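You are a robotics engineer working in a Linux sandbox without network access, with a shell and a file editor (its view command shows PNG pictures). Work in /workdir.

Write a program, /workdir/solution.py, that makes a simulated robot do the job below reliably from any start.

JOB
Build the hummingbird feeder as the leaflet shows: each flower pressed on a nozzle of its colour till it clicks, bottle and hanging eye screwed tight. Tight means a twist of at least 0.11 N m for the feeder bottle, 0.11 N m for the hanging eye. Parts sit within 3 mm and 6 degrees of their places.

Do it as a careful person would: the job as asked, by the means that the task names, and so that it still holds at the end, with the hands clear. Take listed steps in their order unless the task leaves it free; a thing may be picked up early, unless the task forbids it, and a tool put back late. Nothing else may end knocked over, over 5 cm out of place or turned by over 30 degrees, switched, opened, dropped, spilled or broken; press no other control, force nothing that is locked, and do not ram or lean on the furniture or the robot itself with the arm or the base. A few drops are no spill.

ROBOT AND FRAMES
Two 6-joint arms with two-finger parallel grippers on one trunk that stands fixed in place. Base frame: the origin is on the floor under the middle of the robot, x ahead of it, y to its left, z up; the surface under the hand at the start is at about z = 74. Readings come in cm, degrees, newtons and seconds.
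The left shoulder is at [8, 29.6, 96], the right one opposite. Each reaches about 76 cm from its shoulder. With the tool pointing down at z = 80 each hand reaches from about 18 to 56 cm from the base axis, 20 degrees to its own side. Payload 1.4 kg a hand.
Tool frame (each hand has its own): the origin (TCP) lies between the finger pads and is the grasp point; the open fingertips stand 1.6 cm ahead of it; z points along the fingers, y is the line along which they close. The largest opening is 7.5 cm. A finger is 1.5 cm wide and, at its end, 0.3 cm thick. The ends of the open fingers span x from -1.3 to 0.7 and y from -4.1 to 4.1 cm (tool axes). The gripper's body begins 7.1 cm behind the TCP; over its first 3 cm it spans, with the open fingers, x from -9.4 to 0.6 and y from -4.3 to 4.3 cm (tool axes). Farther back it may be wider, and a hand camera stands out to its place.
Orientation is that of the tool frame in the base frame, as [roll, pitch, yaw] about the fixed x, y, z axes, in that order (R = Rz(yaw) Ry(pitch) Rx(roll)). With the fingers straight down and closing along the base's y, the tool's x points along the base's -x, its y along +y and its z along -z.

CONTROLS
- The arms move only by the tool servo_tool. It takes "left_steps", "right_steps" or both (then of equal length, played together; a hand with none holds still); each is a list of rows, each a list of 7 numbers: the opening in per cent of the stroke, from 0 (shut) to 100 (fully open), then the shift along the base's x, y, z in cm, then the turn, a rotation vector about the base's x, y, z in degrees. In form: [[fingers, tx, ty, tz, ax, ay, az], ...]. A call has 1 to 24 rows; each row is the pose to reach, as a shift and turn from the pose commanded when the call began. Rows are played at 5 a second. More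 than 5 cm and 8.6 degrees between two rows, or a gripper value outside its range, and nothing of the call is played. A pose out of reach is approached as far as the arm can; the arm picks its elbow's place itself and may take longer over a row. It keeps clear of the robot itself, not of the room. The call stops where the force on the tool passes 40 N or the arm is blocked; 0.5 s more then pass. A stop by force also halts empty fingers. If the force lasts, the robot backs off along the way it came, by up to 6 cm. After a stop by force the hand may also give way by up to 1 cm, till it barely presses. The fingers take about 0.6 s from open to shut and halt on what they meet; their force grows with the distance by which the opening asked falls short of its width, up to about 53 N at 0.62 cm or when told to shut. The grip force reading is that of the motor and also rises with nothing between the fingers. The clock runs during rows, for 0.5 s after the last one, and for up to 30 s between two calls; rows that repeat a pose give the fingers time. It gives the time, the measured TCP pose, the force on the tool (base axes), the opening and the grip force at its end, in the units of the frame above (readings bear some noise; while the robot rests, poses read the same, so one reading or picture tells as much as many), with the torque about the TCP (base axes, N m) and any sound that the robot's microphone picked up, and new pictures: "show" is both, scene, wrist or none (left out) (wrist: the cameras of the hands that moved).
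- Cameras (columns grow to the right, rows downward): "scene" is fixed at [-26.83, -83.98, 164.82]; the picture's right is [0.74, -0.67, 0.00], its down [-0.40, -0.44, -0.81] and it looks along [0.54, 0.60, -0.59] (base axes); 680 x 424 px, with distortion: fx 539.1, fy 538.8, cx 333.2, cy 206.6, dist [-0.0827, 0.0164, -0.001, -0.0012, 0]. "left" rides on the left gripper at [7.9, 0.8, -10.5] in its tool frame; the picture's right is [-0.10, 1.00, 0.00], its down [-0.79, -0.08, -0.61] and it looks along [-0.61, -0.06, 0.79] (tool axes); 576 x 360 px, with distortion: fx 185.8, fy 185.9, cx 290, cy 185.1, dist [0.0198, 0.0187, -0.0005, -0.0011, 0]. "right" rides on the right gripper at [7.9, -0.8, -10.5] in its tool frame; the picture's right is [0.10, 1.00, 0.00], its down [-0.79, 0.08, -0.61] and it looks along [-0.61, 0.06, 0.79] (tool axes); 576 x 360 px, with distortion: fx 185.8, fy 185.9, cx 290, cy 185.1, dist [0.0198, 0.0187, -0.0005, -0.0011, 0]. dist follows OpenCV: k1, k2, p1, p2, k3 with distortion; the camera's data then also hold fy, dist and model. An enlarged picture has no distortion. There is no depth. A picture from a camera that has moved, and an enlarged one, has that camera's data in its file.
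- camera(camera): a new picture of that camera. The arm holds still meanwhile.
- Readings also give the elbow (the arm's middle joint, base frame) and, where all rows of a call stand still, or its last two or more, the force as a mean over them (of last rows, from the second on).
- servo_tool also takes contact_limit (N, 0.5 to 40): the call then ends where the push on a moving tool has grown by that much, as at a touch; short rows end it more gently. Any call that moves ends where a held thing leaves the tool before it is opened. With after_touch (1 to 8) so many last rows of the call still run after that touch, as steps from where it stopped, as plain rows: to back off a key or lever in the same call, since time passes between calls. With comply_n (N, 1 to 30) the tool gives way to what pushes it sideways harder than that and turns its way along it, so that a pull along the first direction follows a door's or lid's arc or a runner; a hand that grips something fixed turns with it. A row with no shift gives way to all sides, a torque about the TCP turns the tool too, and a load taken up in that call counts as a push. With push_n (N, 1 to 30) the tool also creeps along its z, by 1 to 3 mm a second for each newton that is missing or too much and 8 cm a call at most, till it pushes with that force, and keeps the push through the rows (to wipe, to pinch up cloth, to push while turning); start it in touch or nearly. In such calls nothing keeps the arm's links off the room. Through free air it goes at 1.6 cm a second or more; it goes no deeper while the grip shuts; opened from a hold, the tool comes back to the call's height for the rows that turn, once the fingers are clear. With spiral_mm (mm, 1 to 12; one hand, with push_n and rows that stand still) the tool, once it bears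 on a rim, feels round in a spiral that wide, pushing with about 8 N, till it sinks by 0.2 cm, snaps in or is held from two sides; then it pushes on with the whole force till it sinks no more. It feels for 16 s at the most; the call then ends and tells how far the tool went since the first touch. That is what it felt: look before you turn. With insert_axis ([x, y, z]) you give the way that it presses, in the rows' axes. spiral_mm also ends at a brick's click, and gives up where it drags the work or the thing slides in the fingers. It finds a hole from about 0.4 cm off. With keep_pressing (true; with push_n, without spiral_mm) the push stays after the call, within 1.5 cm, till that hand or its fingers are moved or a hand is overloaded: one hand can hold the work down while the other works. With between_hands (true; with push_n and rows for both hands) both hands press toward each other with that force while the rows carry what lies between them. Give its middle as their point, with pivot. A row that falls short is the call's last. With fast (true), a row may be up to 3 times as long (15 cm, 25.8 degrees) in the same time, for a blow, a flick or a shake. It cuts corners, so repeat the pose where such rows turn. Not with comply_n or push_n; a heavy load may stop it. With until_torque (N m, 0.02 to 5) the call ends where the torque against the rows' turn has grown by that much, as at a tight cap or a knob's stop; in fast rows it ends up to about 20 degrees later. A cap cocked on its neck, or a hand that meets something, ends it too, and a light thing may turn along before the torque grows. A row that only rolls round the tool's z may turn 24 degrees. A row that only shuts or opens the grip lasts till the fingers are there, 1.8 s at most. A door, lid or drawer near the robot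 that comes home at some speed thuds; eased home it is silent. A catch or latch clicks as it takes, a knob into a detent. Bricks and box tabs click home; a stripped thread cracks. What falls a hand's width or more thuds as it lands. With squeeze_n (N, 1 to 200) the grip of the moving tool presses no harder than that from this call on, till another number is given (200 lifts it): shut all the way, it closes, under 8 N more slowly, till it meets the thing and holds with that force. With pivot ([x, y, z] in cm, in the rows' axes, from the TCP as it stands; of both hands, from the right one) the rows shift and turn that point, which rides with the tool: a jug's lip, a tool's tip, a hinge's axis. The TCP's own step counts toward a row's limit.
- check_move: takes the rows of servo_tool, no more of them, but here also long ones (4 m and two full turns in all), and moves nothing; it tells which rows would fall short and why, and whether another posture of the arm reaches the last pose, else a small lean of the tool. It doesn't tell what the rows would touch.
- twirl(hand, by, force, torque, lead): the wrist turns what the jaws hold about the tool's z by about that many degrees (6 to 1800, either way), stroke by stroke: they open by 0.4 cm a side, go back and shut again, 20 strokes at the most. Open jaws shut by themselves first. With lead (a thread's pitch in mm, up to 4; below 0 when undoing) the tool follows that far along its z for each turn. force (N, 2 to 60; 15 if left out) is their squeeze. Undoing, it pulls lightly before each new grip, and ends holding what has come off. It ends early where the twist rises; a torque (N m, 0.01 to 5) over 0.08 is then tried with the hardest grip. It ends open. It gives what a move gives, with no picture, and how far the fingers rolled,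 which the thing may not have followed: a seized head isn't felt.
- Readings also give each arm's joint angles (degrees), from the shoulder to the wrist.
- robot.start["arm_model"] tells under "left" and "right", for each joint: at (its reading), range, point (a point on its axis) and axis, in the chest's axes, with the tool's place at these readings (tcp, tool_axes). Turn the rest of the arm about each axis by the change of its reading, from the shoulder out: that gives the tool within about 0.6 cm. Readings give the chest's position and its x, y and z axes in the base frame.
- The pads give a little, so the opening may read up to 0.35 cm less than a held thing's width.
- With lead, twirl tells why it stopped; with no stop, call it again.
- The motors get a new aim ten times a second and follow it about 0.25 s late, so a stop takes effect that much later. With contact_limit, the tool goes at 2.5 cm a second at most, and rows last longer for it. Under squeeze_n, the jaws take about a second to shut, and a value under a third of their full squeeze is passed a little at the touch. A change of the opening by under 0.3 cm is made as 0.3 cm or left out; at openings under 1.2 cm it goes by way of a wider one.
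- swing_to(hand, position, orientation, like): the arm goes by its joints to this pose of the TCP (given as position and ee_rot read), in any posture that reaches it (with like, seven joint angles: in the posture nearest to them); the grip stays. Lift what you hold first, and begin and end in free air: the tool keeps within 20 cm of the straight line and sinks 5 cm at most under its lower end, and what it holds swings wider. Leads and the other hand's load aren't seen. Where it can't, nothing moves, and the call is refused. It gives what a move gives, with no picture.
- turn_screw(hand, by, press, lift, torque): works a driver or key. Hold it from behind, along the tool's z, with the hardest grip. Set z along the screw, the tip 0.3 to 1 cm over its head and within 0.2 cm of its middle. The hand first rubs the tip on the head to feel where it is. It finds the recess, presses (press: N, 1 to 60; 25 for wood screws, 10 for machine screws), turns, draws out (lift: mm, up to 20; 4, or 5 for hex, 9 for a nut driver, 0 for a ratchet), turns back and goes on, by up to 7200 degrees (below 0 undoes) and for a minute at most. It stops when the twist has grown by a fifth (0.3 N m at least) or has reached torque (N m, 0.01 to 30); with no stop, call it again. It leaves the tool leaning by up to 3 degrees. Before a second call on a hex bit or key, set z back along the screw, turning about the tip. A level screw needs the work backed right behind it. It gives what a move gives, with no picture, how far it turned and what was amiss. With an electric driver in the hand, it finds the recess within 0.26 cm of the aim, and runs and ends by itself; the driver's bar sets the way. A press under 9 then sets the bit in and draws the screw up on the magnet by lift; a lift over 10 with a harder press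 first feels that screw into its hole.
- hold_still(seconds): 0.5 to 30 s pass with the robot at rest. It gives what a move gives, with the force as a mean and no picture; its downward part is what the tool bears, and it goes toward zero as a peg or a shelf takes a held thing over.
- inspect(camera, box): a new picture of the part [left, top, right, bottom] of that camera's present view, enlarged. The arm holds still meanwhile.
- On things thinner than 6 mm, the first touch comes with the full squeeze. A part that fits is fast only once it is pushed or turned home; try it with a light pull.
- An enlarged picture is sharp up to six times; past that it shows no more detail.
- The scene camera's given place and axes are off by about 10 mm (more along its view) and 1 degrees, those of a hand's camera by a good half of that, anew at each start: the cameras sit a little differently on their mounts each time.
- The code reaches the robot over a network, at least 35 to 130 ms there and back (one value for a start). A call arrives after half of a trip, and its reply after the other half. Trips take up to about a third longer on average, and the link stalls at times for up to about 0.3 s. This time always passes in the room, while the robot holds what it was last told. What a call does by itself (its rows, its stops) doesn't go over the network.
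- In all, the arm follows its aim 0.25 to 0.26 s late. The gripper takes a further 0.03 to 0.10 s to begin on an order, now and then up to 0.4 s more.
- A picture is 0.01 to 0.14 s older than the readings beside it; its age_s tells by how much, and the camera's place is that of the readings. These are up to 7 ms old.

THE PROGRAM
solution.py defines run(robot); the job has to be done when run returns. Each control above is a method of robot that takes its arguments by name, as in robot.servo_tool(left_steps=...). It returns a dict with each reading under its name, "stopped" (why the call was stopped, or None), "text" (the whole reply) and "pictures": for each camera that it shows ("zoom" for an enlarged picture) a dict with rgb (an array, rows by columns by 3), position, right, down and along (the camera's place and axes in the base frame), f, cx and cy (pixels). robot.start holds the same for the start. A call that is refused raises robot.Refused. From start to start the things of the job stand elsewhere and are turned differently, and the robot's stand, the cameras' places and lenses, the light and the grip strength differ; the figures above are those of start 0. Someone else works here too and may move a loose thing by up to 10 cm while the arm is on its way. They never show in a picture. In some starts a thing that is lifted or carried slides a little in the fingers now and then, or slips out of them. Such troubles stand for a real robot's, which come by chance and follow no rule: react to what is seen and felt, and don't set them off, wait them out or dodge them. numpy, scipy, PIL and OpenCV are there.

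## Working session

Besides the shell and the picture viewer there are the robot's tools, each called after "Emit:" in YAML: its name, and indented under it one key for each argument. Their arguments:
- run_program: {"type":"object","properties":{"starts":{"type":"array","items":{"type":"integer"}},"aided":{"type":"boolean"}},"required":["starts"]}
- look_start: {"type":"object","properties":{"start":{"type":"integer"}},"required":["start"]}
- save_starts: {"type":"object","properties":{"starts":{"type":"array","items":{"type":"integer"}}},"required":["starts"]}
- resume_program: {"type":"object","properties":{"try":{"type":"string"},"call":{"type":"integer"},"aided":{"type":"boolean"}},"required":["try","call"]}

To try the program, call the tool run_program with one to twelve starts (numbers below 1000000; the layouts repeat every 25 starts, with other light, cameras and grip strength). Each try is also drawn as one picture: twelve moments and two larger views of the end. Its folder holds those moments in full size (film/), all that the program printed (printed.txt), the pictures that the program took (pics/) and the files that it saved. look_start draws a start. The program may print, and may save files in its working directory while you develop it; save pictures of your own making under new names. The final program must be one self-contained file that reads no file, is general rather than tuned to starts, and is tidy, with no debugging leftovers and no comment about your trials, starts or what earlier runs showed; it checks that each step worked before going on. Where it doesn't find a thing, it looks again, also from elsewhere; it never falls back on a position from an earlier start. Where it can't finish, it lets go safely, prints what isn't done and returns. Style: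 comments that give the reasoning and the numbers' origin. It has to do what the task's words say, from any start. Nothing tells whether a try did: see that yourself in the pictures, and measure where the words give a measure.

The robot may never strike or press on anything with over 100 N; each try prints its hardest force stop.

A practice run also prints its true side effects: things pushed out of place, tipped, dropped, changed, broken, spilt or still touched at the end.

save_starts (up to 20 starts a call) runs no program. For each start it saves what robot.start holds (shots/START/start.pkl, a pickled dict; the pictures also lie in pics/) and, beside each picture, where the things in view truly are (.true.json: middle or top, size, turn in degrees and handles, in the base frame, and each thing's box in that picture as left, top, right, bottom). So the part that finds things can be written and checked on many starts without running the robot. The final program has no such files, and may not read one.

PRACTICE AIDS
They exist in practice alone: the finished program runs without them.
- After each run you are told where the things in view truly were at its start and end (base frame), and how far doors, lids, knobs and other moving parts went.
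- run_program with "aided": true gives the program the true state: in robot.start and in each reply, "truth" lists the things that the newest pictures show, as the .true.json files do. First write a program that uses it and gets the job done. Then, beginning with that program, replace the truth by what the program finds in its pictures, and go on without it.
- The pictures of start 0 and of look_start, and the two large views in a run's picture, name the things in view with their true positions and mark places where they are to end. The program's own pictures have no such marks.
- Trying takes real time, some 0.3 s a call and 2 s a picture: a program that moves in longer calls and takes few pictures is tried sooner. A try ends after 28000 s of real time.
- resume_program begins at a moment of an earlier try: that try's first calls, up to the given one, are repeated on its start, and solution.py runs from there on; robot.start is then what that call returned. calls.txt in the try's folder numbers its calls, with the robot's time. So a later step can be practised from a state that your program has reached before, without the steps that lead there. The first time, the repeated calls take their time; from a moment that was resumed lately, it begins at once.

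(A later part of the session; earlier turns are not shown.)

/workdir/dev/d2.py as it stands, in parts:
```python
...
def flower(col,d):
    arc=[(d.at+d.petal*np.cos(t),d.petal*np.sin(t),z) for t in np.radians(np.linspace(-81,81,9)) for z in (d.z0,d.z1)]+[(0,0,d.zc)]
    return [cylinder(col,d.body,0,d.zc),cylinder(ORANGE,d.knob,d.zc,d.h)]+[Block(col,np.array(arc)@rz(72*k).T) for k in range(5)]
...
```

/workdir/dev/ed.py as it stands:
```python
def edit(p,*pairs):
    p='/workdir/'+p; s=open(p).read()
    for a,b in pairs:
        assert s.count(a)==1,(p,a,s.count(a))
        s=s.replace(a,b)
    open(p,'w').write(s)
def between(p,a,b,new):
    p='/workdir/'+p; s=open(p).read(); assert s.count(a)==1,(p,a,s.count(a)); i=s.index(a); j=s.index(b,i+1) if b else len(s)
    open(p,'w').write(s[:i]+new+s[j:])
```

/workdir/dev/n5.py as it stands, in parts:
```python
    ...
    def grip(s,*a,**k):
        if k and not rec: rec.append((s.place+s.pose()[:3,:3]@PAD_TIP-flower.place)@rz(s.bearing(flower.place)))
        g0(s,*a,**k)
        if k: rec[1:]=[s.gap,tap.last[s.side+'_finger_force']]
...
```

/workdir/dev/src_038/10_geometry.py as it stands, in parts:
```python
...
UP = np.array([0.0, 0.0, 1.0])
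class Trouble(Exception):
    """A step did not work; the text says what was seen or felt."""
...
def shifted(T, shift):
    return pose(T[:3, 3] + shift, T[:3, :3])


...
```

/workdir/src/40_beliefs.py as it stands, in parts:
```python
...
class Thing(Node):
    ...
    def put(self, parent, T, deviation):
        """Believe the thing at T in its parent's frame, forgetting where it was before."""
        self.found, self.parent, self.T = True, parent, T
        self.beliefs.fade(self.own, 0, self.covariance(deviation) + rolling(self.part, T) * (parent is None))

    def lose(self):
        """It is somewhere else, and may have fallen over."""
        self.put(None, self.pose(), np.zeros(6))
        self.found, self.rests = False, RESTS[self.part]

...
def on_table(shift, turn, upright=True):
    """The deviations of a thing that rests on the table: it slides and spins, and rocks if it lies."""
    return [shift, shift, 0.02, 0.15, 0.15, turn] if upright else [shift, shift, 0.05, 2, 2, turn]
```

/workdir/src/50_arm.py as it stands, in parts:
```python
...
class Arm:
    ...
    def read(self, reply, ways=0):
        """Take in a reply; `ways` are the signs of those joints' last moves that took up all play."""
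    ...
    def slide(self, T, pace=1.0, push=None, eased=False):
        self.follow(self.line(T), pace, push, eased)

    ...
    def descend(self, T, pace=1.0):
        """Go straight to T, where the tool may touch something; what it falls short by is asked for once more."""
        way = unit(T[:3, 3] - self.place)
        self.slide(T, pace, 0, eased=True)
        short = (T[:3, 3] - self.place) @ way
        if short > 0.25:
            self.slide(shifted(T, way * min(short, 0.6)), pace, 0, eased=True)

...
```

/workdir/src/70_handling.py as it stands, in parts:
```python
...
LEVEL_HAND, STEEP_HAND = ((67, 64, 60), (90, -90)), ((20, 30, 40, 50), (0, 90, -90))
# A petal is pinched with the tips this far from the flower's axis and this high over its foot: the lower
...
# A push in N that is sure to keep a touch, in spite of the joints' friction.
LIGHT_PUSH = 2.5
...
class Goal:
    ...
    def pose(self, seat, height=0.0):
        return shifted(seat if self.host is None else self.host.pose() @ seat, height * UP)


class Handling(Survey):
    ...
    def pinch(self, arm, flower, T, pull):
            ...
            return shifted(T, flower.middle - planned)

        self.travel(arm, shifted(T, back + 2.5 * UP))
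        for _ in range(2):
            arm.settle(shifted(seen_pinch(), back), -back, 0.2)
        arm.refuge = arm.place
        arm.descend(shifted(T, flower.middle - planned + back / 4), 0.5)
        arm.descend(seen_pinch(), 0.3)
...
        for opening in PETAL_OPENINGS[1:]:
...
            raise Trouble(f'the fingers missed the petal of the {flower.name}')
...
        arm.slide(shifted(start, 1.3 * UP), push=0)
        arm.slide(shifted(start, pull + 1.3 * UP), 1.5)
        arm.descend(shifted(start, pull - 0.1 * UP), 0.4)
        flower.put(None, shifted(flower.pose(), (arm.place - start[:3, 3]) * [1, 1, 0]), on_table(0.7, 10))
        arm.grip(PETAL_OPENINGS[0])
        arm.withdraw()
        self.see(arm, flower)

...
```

Emit:
run_program:
  starts: [325,307,352,350]
  aided: true

```text
start 325: the program ran to its end; ended at 361 s after 247 calls; force stops 0; side effects: none; picture: runs/045_start325/film.png
truly, at the start (base frame, cm): feeder basin middle [38.7, 4.9, 76.7], turned 156.0 degrees; feeder cover middle [63.3, 15.6, 74.9], turned -13.0 degrees; rain hood middle [45.3, -20.0, 75.7], turned -130.0 degrees; ant cup middle [36.1, -39.9, 75.0], turned -93.0 degrees; yellow feeder flower middle [45.0, 56.8, 75.0], turned -57.0 degrees; white feeder flower middle [45.2, 45.6, 75.0], turned -168.0 degrees; yellow feeder flower middle [38.6, 47.5, 75.0], turned 39.0 degrees; white feeder flower middle [44.3, 38.8, 75.0], turned -29.0 degrees; yellow feeder flower middle [58.6, 44.0, 75.0], turned 159.0 degrees; white feeder flower middle [76.9, 33.6, 75.0], turned -88.0 degrees; feeder bottle middle [64.3, -22.4, 76.8], turned 136.0 degrees; hanging eye middle [59.1, -10.8, 74.9], turned -77.0 degrees
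truly, at the end (base frame, cm): feeder basin middle [38.7, 4.9, 76.7], turned 156.0 degrees; feeder cover middle [63.3, 15.6, 74.9], turned -13.0 degrees; rain hood middle [45.3, -20.0, 75.7], turned -130.0 degrees; ant cup middle [36.1, -39.9, 75.0], turned -93.0 degrees; yellow feeder flower middle [45.0, 56.8, 75.0], turned -57.0 degrees; white feeder flower middle [45.2, 45.6, 75.0], turned -168.0 degrees; yellow feeder flower middle [38.6, 47.5, 75.0], turned 39.0 degrees; white feeder flower middle [44.3, 38.8, 75.0], turned -29.0 degrees; yellow feeder flower middle [58.6, 43.0, 75.2], turned -165.0 degrees; white feeder flower middle [79.7, 31.9, 75.2], turned 19.0 degrees; feeder bottle middle [64.3, -22.4, 76.8], turned 136.0 degrees; hanging eye middle [59.1, -10.8, 74.9], turned -77.0 degrees; clay plant pot middle [87.0, 52.0, 81.0], turned -90.0 degrees; corner post middle [40.3, -84.4, 80.3], turned 0.0 degrees; corner post middle [45.5, -84.4, 80.3], turned -90.0 degrees
T [247] h1.65 r0.5 mode0 d52 [] miss3.3 t65 the yellow flower is not where it was
stat {'route': [21.0, 1.0], 'servo_tool': [182.0, 395.0], 'inspect': [53.0, 51.0], 'fit': [392.0, 22.0], 'camera': [12.0, 11.0]} real 488

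start 307: the program ran to its end; ended at 596 s after 409 calls; force stops 1, the hardest at 40 N; side effects: none; picture: runs/045_start307/film.png
truly, at the start (base frame, cm): feeder basin middle [46.3, -11.7, 76.7], turned 175.0 degrees; feeder cover middle [39.0, 10.6, 74.9], turned -145.0 degrees; rain hood middle [68.1, -31.3, 75.7], turned 6.0 degrees; ant cup middle [52.1, -49.5, 75.0], turned 6.0 degrees; yellow feeder flower middle [58.2, 17.6, 75.0], turned 16.0 degrees; white feeder flower middle [53.0, 4.3, 75.0], turned -59.0 degrees; yellow feeder flower middle [66.0, -3.7, 75.0], turned 115.0 degrees; white feeder flower middle [50.4, 25.5, 75.0], turned 174.0 degrees; yellow feeder flower middle [71.7, 1.5, 75.0], turned 171.0 degrees; white feeder flower middle [49.1, 33.1, 75.0], turned -163.0 degrees; feeder bottle middle [45.6, -37.8, 76.8], turned -160.0 degrees; hanging eye middle [65.6, -20.0, 74.9], turned -110.0 degrees
truly, at the end (base frame, cm): feeder basin middle [46.3, -11.7, 76.7], turned 175.0 degrees; feeder cover middle [39.0, 10.6, 74.9], turned -145.0 degrees; rain hood middle [68.1, -31.3, 75.7], turned 6.0 degrees; ant cup middle [52.1, -49.5, 75.0], turned 6.0 degrees; yellow feeder flower middle [58.2, 17.6, 75.0], turned 16.0 degrees; white feeder flower middle [53.0, 4.3, 75.0], turned -59.0 degrees; yellow feeder flower middle [66.0, -3.7, 75.0], turned 115.0 degrees; white feeder flower middle [50.4, 25.5, 75.0], turned 174.0 degrees; yellow feeder flower middle [70.0, 2.1, 75.0], turned -179.0 degrees; white feeder flower middle [49.1, 33.1, 75.0], turned -163.0 degrees; feeder bottle middle [45.6, -37.8, 76.8], turned -160.0 degrees; hanging eye middle [65.6, -20.0, 74.9], turned -110.0 degrees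; leaflet middle [88.2, -4.4, 87.3], turned -94.0 degrees; clay plant pot middle [92.0, 32.0, 81.0], turned -90.0 degrees
T [409] h1.5 r0.3 mode1 d69 [array([-0.16, -0.09,  1.7 ]), 0.9, 4.6] miss1.0 t0 ok
stat {'route': [29.0, 2.0], 'servo_tool': [313.0, 663.0], 'inspect': [89.0, 77.0], 'fit': [316.0, 19.0], 'camera': [7.0, 6.0]} real 774

start 352: the program ran to its end; ended at 504 s after 228 calls; force stops 0; side effects: none; picture: runs/045_start352/film.png
truly, at the start (base frame, cm): feeder basin middle [43.0, -6.8, 76.7], turned 4.0 degrees; feeder cover middle [41.7, 10.9, 74.9], turned 177.0 degrees; rain hood middle [74.2, -31.1, 75.7], turned 179.0 degrees; ant cup middle [38.2, -21.2, 75.0], turned -99.0 degrees; yellow feeder flower middle [50.8, 22.6, 75.0], turned 18.0 degrees; white feeder flower middle [68.2, 5.8, 75.0], turned -26.0 degrees; yellow feeder flower middle [54.4, 28.5, 75.0], turned -79.0 degrees; white feeder flower middle [73.0, 27.0, 75.0], turned 163.0 degrees; yellow feeder flower middle [75.5, 4.5, 75.0], turned -94.0 degrees; white feeder flower middle [42.0, 30.0, 75.0], turned -72.0 degrees; feeder bottle middle [55.7, -24.4, 76.8], turned -29.0 degrees; hanging eye middle [58.9, -5.2, 74.9], turned 68.0 degrees; table football ball middle [55.7, -38.2, 76.3], turned 45.0 degrees; small wooden dish middle [55.7, -38.7, 75.4], turned -124.0 degrees
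truly, at the end (base frame, cm): feeder basin middle [43.0, -6.8, 76.7], turned 4.0 degrees; feeder cover middle [41.7, 10.9, 74.9], turned 177.0 degrees; rain hood middle [74.2, -31.1, 75.7], turned 179.0 degrees; yellow feeder flower middle [50.8, 22.6, 75.0], turned 18.0 degrees; white feeder flower middle [71.6, 8.5, 75.2], turned 169.0 degrees; yellow feeder flower middle [54.4, 28.5, 75.0], turned -79.0 degrees; yellow feeder flower middle [75.5, 4.5, 75.0], turned -94.0 degrees; white feeder flower middle [42.0, 30.0, 75.0], turned -72.0 degrees; feeder bottle middle [55.7, -24.4, 76.8], turned -29.0 degrees; hanging eye middle [58.9, -5.2, 74.9], turned 68.0 degrees; leaflet middle [90.2, 1.3, 87.3], turned -90.0 degrees; clay plant pot middle [92.0, 42.0, 81.0], turned -90.0 degrees
T [228] h1.5 r0.3 mode0 d63 [] miss7.8 t70 the white flower is not where it was
stat {'route': [25.0, 1.0], 'servo_tool': [128.0, 331.0], 'inspect': [83.0, 242.0], 'fit': [4103.0, 219.0], 'camera': [17.0, 18.0]} real 835

start 350: the program ran to its end; ended at 532 s after 380 calls; force stops 0; side effects: none; picture: runs/045_start350/film.png
truly, at the start (base frame, cm): feeder basin middle [38.7, 4.9, 76.7], turned 156.0 degrees; feeder cover middle [63.2, 15.6, 74.9], turned -13.0 degrees; rain hood middle [45.3, -20.0, 75.7], turned -130.0 degrees; ant cup middle [36.1, -39.9, 75.0], turned -93.0 degrees; yellow feeder flower middle [45.0, 56.8, 75.0], turned -57.0 degrees; white feeder flower middle [45.2, 45.6, 75.0], turned -168.0 degrees; yellow feeder flower middle [38.5, 47.5, 75.0], turned 39.0 degrees; white feeder flower middle [44.2, 38.9, 75.0], turned -29.0 degrees; yellow feeder flower middle [58.6, 44.0, 75.0], turned 159.0 degrees; white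 feeder flower middle [76.9, 33.6, 75.0], turned -88.0 degrees; feeder bottle middle [64.3, -22.4, 76.8], turned 136.0 degrees; hanging eye middle [59.1, -10.8, 74.9], turned -77.0 degrees
truly, at the end (base frame, cm): feeder basin middle [38.7, 4.9, 76.7], turned 156.0 degrees; feeder cover middle [63.2, 15.6, 74.9], turned -13.0 degrees; rain hood middle [45.3, -20.0, 75.7], turned -130.0 degrees; ant cup middle [36.1, -39.9, 75.0], turned -93.0 degrees; white feeder flower middle [45.2, 45.6, 75.0], turned -168.0 degrees; yellow feeder flower middle [38.5, 47.5, 75.0], turned 39.0 degrees; yellow feeder flower middle [57.3, 43.7, 75.0], turned 165.0 degrees; white feeder flower middle [78.4, 35.5, 75.2], turned -176.0 degrees; feeder bottle middle [64.3, -22.4, 76.8], turned 136.0 degrees; hanging eye middle [59.1, -10.8, 74.9], turned -77.0 degrees; clay plant pot middle [87.0, 52.0, 81.0], turned -90.0 degrees
T [380] h1.5 r0.3 mode1 d51 [array([-0.31, -0.11,  1.61]), 1.01, 3.8] miss2.3 t0 ok
stat {'route': [29.0, 1.0], 'servo_tool': [285.0, 589.0], 'inspect': [86.0, 82.0], 'fit': [428.0, 24.0], 'camera': [9.0, 9.0]} real 713
```

```bash
cd /workdir; grep -h "^T " runs/045_*/log.txt | sed 's/array//; s/np.float64//g' | cut -c1-200
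```

```text
T [47] h1.65 r0.5 mode0 d71 [([-0.57,  0.02,  1.76]), 0.86, 0.1] miss2.7 t0 the left hand was stopped: stopped in row 1 (left hand): the force on the tool passed its limit at 40 N (the r
T [66] h1.65 r0.5 mode1 d71 [([-0.48, -0.19,  1.77]), 0.72, 34.5] miss0.8 t0 ok
T [84] h1.65 r0.5 mode1 d69 [([-0.54, -0.1 ,  1.67]), 0.72, 29.0] miss1.0 t0 ok
T [103] h1.5 r0.3 mode1 d69 [([-0.31,  0.11,  1.71]), 0.83, 30.8] miss1.0 t0 ok
T [122] h1.65 r0.5 mode0 d69 [([-0.52, -0.11,  1.64]), 0.68, 31.3] miss0.9 t0 ok
T [140] h1.65 r0.5 mode1 d69 [([-0.49,  0.01,  1.68]), 0.86, 4.6] miss0.9 t0 ok
T [159] h1.65 r0.3 mode0 d69 [([-0.29,  0.06,  1.74]), 0.68, 35.6] miss1.1 t0 ok
T [179] h1.5 r0.3 mode1 d69 [([-0.27,  0.04,  1.74]), 0.83, 25.6] miss1.1 t0 ok
T [198] h1.65 r0.5 mode1 d69 [([-0.43,  0.25,  1.79]), 0.68, 32.7] miss1.0 t0 ok
T [217] h1.5 r0.5 mode1 d69 [([-0.53, -0.2 ,  1.49]), 0.9, 6.3] miss1.0 t0 ok
T [236] h1.5 r0.5 mode1 d69 [([-0.45,  0.17,  1.61]), 0.9, 6.0] miss1.0 t0 ok
T [256] h1.65 r0.3 mode1 d69 [([-0.31, -0.08,  1.8 ]), 0.9, 5.3] miss0.9 t0 ok
T [274] h1.5 r0.3 mode0 d69 [([-0.31,  0.06,  1.53]), 0.68, 11.9] miss1.4 t0 ok
T [293] h1.65 r0.3 mode0 d69 [([-0.34,  0.06,  1.66]), 0.83, 27.4] miss1.1 t0 ok
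T [312] h1.5 r0.3 mode1 d69 [([-0.32, -0.04,  1.66]), 0.94, 5.3] miss1.2 t0 ok
T [331] h1.65 r0.5 mode1 d69 [([-0.51, -0.06,  1.81]), 0.72, 33.5] miss1.0 t0 ok
T [350] h1.5 r0.3 mode1 d69 [([-0.36, -0.04,  1.53]), 0.79, 27.9] miss1.0 t0 ok
T [370] h1.65 r0.5 mode0 d69 [([-0.33,  0.17,  1.83]), 0.72, 20.1] miss1.2 t0 ok
T [390] h1.65 r0.5 mode1 d69 [([-0.58,  0.04,  1.78]), 0.61, 31.0] miss1.0 t0 ok
T [409] h1.5 r0.3 mode1 d69 [([-0.16, -0.09,  1.7 ]), 0.9, 4.6] miss1.0 t0 ok
T [45] h1.65 r0.5 mode0 d69 [([-0.5 , -0.04,  1.72]), 0.45, 0.0] miss5.5 t0 the fingers missed the petal of the white flower
T [66] h1.65 r0.5 mode0 d71 [([-0.43, -0.12,  1.82]), 0.66, 8.8] miss2.5 t0 ok
T [89] h1.65 r0.3 mode1 d69 [([-0.19, -0.14,  1.73]), 0.73, 31.3] miss2.0 t0 ok
T [110] h1.65 r0.5 mode0 d67 [([-0.42,  0.2 ,  1.8 ]), 0.66, 10.8] miss1.9 t0 ok
T [129] h1.5 r0.3 mode0 d67 [([-0.36, -0.07,  1.58]), 0.73, 25.9] miss1.9 t0 ok
T [151] h1.65 r0.5 mode1 d67 [([-0.43,  0.05,  1.77]), 0.59, 0.1] miss6.6 t70 the white flower is not where it was
T [171] h1.65 r0.3 mode0 d53 [([-0.21,  0.02,  1.77]), 0.77, 32.6] miss1.9 t0 ok
T [190] h1.5 r0.5 mode1 d51 [([-0.48,  0.05,  1.6 ]), 0.77, 23.4] miss1.9 t0 ok
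T [208] h1.65 r0.3 mode0 d51 [([-0.25, -0.05,  1.63]), 0.7, 38.6] miss2.2 t0 ok
T [226] h1.5 r0.5 mode0 d51 [([-0.52, -0.22,  1.45]), 0.8, 18.4] miss2.2 t0 ok
T [243] h1.5 r0.3 mode0 d51 [([-0.27, -0.13,  1.59]), 0.84, 21.3] miss3.3 t65 the left hand was stopped: stopped in row 4 (left hand): the held thing left the tool; the commanded pose is n
T [247] h1.65 r0.5 mode0 d52 [] miss3.3 t65 the yellow flower is not where it was
T [47] h1.65 r0.3 mode0 d69 [([-0.3 ,  0.03,  1.72]), 0.73, 32.7] miss5.9 t70 the left hand was stopped: stopped in row 1 (left hand): the held thing left the tool; the commanded pose is n
T [52] h1.65 r0.3 mode0 d68 [] miss5.9 t70 the white flower is not where it was
T [71] h1.5 r0.3 mode0 d53 [([-0.34, -0.03,  1.48]), 0.84, 27.7] miss1.9 t0 ok
T [89] h1.5 r0.3 mode0 d51 [([-0.42, -0.15,  1.53]), 0.77, 26.6] miss2.0 t0 ok
T [107] h1.65 r0.3 mode1 d51 [([-0.21, -0.17,  1.82]), 0.88, 5.7] miss2.0 t0 ok
T [126] h1.65 r0.3 mode0 d51 [([-0.19, -0.01,  1.87]), 0.7, 30.2] miss2.1 t0 ok
T [144] h1.65 r0.5 mode0 d51 [([-0.51, -0.21,  1.74]), 0.66, 43.2] miss2.0 t0 ok
T [162] h1.65 r0.5 mode1 d51 [([-0.46, -0.3 ,  1.67]), 0.7, 21.0] miss1.9 t0 ok
T [180] h1.65 r0.5 mode0 d51 [([-0.49, -0.03,  1.75]), 0.73, 21.4] miss1.8 t0 ok
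T [199] h1.65 r0.5 mode0 d51 [([-0.47, -0.23,  1.72]), 0.7, 40.5] miss2.0 t0 ok
T [217] h1.5 r0.3 mode0 d51 [([-0.2, -0.1,  1.7]), 0.73, 13.4] miss2.6 t0 ok
T [235] h1.5 r0.5 mode0 d51 [([-0.38, -0.1 ,  1.68]), 0.8, 29.2] miss2.2 t0 ok
T [253] h1.5 r0.3 mode1 d51 [([-0.36, -0.09,  1.51]), 0.8, 25.9] miss2.3 t0 ok
T [271] h1.5 r0.3 mode0 d51 [([-0.24, -0.12,  1.47]), 0.84, 28.5] miss2.2 t0 ok
T [289] h1.65 r0.5 mode0 d51 [([-0.51, -0.18,  1.68]), 0.77, 27.4] miss2.1 t0 ok
T [308] h1.5 r0.5 mode1 d51 [([-0.51, -0.13,  1.51]), 0.88, 9.3] miss2.0 t0 ok
T [326] h1.5 r0.5 mode0 d51 [([-0.55, -0.17,  1.59]), 0.77, 36.7] miss2.0 t0 ok
T [344] h1.5 r0.3 mode1 d51 [([-0.28, -0.07,  1.56]), 0.8, 31.4] miss2.1 t0 ok
T [362] h1.65 r0.3 mode0 d51 [([-0.32, -0.09,  1.76]), 0.8, 33.3] miss2.2 t0 ok
T [380] h1.5 r0.3 mode1 d51 [([-0.31, -0.11,  1.61]), 1.01, 3.8] miss2.3 t0 ok
T [48] h1.65 r0.3 mode1 d65 [([-0.24,  0.1 ,  1.78]), 0.69, 36.7] miss2.3 t0 ok
T [67] h1.5 r0.5 mode1 d65 [([-0.48, -0.04,  1.52]), 0.67, 32.9] miss2.0 t0 ok
T [86] h1.5 r0.5 mode0 d63 [([-0.48,  0.06,  1.76]), 0.65, 12.1] miss2.3 t0 ok
T [102] h1.65 r0.5 mode0 d63 [([-0.39,  0.21,  1.73]), 0.9, 0.0] miss20.1 t0 the left hand was stopped: stopped in row 1 (left hand): the held thing left the tool; the commanded pose is n
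T [163] h1.5 r0.5 mode0 d63 [] miss20.1 t0 the white flower is not where it was
T [184] h1.65 r0.3 mode1 d63 [([-0.24, -0.04,  1.82]), 0.71, 37.6] miss2.3 t0 ok
T [204] h1.65 r0.3 mode0 d63 [([-0.35, -0.11,  1.69]), 0.78, 31.4] miss2.3 t0 ok
T [223] h1.5 r0.5 mode1 d63 [([-0.61,  0.02,  1.56]), 0.84, 4.7] miss7.8 t70 the left hand was stopped: stopped in row 4 (left hand): the held thing left the tool; the commanded pose is n
T [228] h1.5 r0.3 mode0 d63 [] miss7.8 t70 the white flower is not where it was
```

```bash
cd /workdir; cat > /tmp/e.py <<'EOF'
exec(open('/workdir/dev/ed.py').read())
between('src/70_handling.py',"# A petal is pinched with the tips","# A push in N that is sure",'''# A petal is pinched with the tips this far from the flower's axis and this high over its foot: the lower
# finger just meets the tube, and comes up under the petal before the upper one can push it off.
PETAL_PINCH, PETAL_HEIGHT = 0.3, 1.5
# The first opening keeps that finger off the table. Small steps and a soft squeeze do not flick the flower away.
PETAL_OPENINGS, PETAL_SQUEEZE = (1.9, 1.55, 1.2, .87, .54), 7
''')
between('src/70_handling.py',"        for opening in PETAL_OPENINGS[1:]:","        arm.grip(PETAL_OPENINGS[0])\n",'''        # Until it is set down, the flower may spring out of this grip to anywhere.
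        flower.lose()
        for opening in PETAL_OPENINGS[1:]:
            arm.grip(opening, squeeze_n=PETAL_SQUEEZE)
        if arm.gap < PETAL_OPENINGS[-1] + 0.03:
            raise Trouble(f'the fingers missed the petal of the {flower.name}')
        start, arm.refuge = arm.pose(), arm.refuge + pull
        arm.slide(shifted(start, 1.3 * UP), push=0)
        arm.slide(shifted(start, pull + 1.3 * UP), 1.5)
        arm.descend(shifted(start, pull - 0.1 * UP), 0.4)
        flower.put(None, shifted(flower.pose(), (arm.place - start[:3, 3]) * [1, 1, 0]), on_table(0.7, 10))
''')
EOF
python3 /tmp/e.py; sed -n '/def pinch/,/def drag/p' src/70_handling.py
```

```text
    def pinch(self, arm, flower, T, pull):
        self.take_turn(arm)
        arm.opening, back, planned = PETAL_OPENINGS[0], -2.2 * T[:3, 2], flower.middle

        def seen_pinch():
            self.see(arm, flower)
            if length(flower.middle - planned) > 2.5:
                raise Trouble(f'the {flower.name} is not where its pinch was planned')
            return shifted(T, flower.middle - planned)

        self.travel(arm, shifted(T, back + 2.5 * UP))
        for _ in range(2):
            arm.settle(shifted(seen_pinch(), back), -back, 0.2)
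        arm.refuge = arm.place
        arm.descend(shifted(T, flower.middle - planned + back / 4), 0.5)
        arm.descend(seen_pinch(), 0.3)
        # Until it is set down, the flower may spring out of this grip to anywhere.
        flower.lose()
        for opening in PETAL_OPENINGS[1:]:
            arm.grip(opening, squeeze_n=PETAL_SQUEEZE)
        if arm.gap < PETAL_OPENINGS[-1] + 0.03:
            raise Trouble(f'the fingers missed the petal of the {flower.name}')
        start, arm.refuge = arm.pose(), arm.refuge + pull
        arm.slide(shifted(start, 1.3 * UP), push=0)
        arm.slide(shifted(start, pull + 1.3 * UP), 1.5)
        arm.descend(shifted(start, pull - 0.1 * UP), 0.4)
        flower.put(None, shifted(flower.pose(), (arm.place - start[:3, 3]) * [1, 1, 0]), on_table(0.7, 10))
        arm.grip(PETAL_OPENINGS[0])
        arm.withdraw()
        self.see(arm, flower)

    def drag(self, thing):
```

```bash
cd /workdir; dev/sm 038_start125 "STEP bottle" 170 | sed -n 1,60p
```

```text
STEP bottle call 349 clock 551.8
  [349] fetch bottle
  [349] pick right bottle slant-45 tilt44 at[ 62 -22  77]
  [360] close_on right bottle slant-45 tilt44 at[ 62 -22  77] gap 5.5
  [364] carry right  q[ 13  55  73  69 -42  64] tilt46 slid[-0.06 -0.02 -0.05  0.51 -1.21  0.51]
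  [372] set_down right   
  [372] pick right bottle slant-10 tilt10 at[ 46 -36  84]
bottle: the right hand did not get where it should
  [374] recover 
  [375] pick right bottle slant-10 tilt10 at[ 46 -36  84]
   [376] servo_tool None {'right hand out of reach, approached as far as the arm can': 'row 11 (row 11: joint 4 at its end (1 is at the shoulder); short by 1.2 cm and 6.0
bottle: the fingers met something beside the bottle
  [385] recover 
   [388] servo_tool None {'right hand out of reach, approached as far as the arm can': 'row 2 (row 2: joint 4 at its end (1 is at the shoulder); short by 0.5 cm and 1.0 d
  [389] pick right bottle slant-10 tilt10 at[ 46 -37  84]
   [390] servo_tool None {'right hand out of reach, approached as far as the arm can': 'row 1 (row 1: joint 4 at its end (1 is at the shoulder); short by 1.0 cm and 1.0 d
bottle: the right hand did not get where it should
  [391] recover 
  [392] pick right bottle slant-10 tilt10 at[ 46 -36  84]
   [393] servo_tool None {'right hand out of reach, approached as far as the arm can': 'row 4 (row 4: joint 4 at its end (1 is at the shoulder); short by 1.8 cm and 6.0 d
bottle: the right hand did not get where it should
  [394] recover 
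  [395] pick right bottle slant-0 tilt0 at[ 46 -36  84]
bottle: the right hand did not get where it should
  [397] recover 
  [398] pick right bottle slant-10 tilt10 at[ 46 -36  84]
   [399] servo_tool None {'right hand out of reach, approached as far as the arm can': 'row 4 (row 4: joint 4 at its end (1 is at the shoulder); short by 2.0 cm and 1.0 d
bottle: the right hand did not get where it should
  [400] recover 
  [401] pick right bottle slant-10 tilt10 at[ 46 -36  84]
bottle: the bottle is not where it was
  [405] recover 
  [420] fetch bottle
  [420] pick right bottle slant111 tilt20 at[ 56 -31  77]
  [433] close_on right bottle slant111 tilt21 at[ 56 -31  77] gap 5.48
  [437] carry right  q[57 67 46 37 10 69] tilt28 slid[ 0.02 -0.01  0.05  0.01 -0.15  0.02]
  [447] set_down right   
  [447] fetch bottle
  [447] pick left bottle slant-42 tilt48 at[40 20 77]
  [456] close_on left bottle slant-42 tilt48 at[40 20 77] gap 5.46
  [460] carry left  q[ 20  58  65  79 -40  51] tilt43 slid[-0.04  0.02  0.15 -0.27 -1.45 -0.24]
  [468] set_down left   
  [468] pick left bottle slant-0 tilt0 at[46 30 84]
  [476] close_on left bottle slant-0 tilt0 at[46 30 84] gap 5.48
  [480] carry left  q[-60  48  52  80  -4 -66] tilt0 slid[ 0.08 -0.02  0.19  0.28  0.21 -0.  ]
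  [490] align left    off[ 0.02 -0.06  0.8 ] err[-0.07 -0.16 -0.18] tilt0
  [496] touch_on left    True off[-0.01 -0.08 -0.09] F[5.0, -6.6, 1.8] err[ 0.   -0.17 -0.07] tilt0
  [503] height_of left bottle 0.93 err[ 0.01 -0.07 -0.07] tilt0
  [503] regrip right bottle
  [512] close_on right bottle slant0 tilt1 at[30 -8 89] gap 5.48
  [521] stroke right bottle basin  push10 [0.07, 0.06, 0.04, 0.04, 0.09, 0.08] z88.94 217/0
  [521] regrip right bottle
  [527] close_on right bottle slant-0 tilt0 at[30 -8 89] gap 5.48
  [536] stroke right bottle basin  push10 [0.02, 0.07, 0.04, 0.11, 0.1, 0.03] z88.86 441/0
  [536] regrip right bottle
  [543] close_on right bottle slant0 tilt0 at[30 -8 89] gap 5.48
  [552] stroke right bottle basin  push10 [0.04, 0.06, 0.07, 0.08, 0.04, 0.14] z88.52 665/0
  [552] regrip right bottle
  [558] close_on right bottle slant-0 tilt0 at[31 -8 89] gap 5.5
  [567] stroke right bottle basin  push10 [0.02, 0.04, 0.06, 0.09, 0.07, 0.1] z88.31 882/0
```

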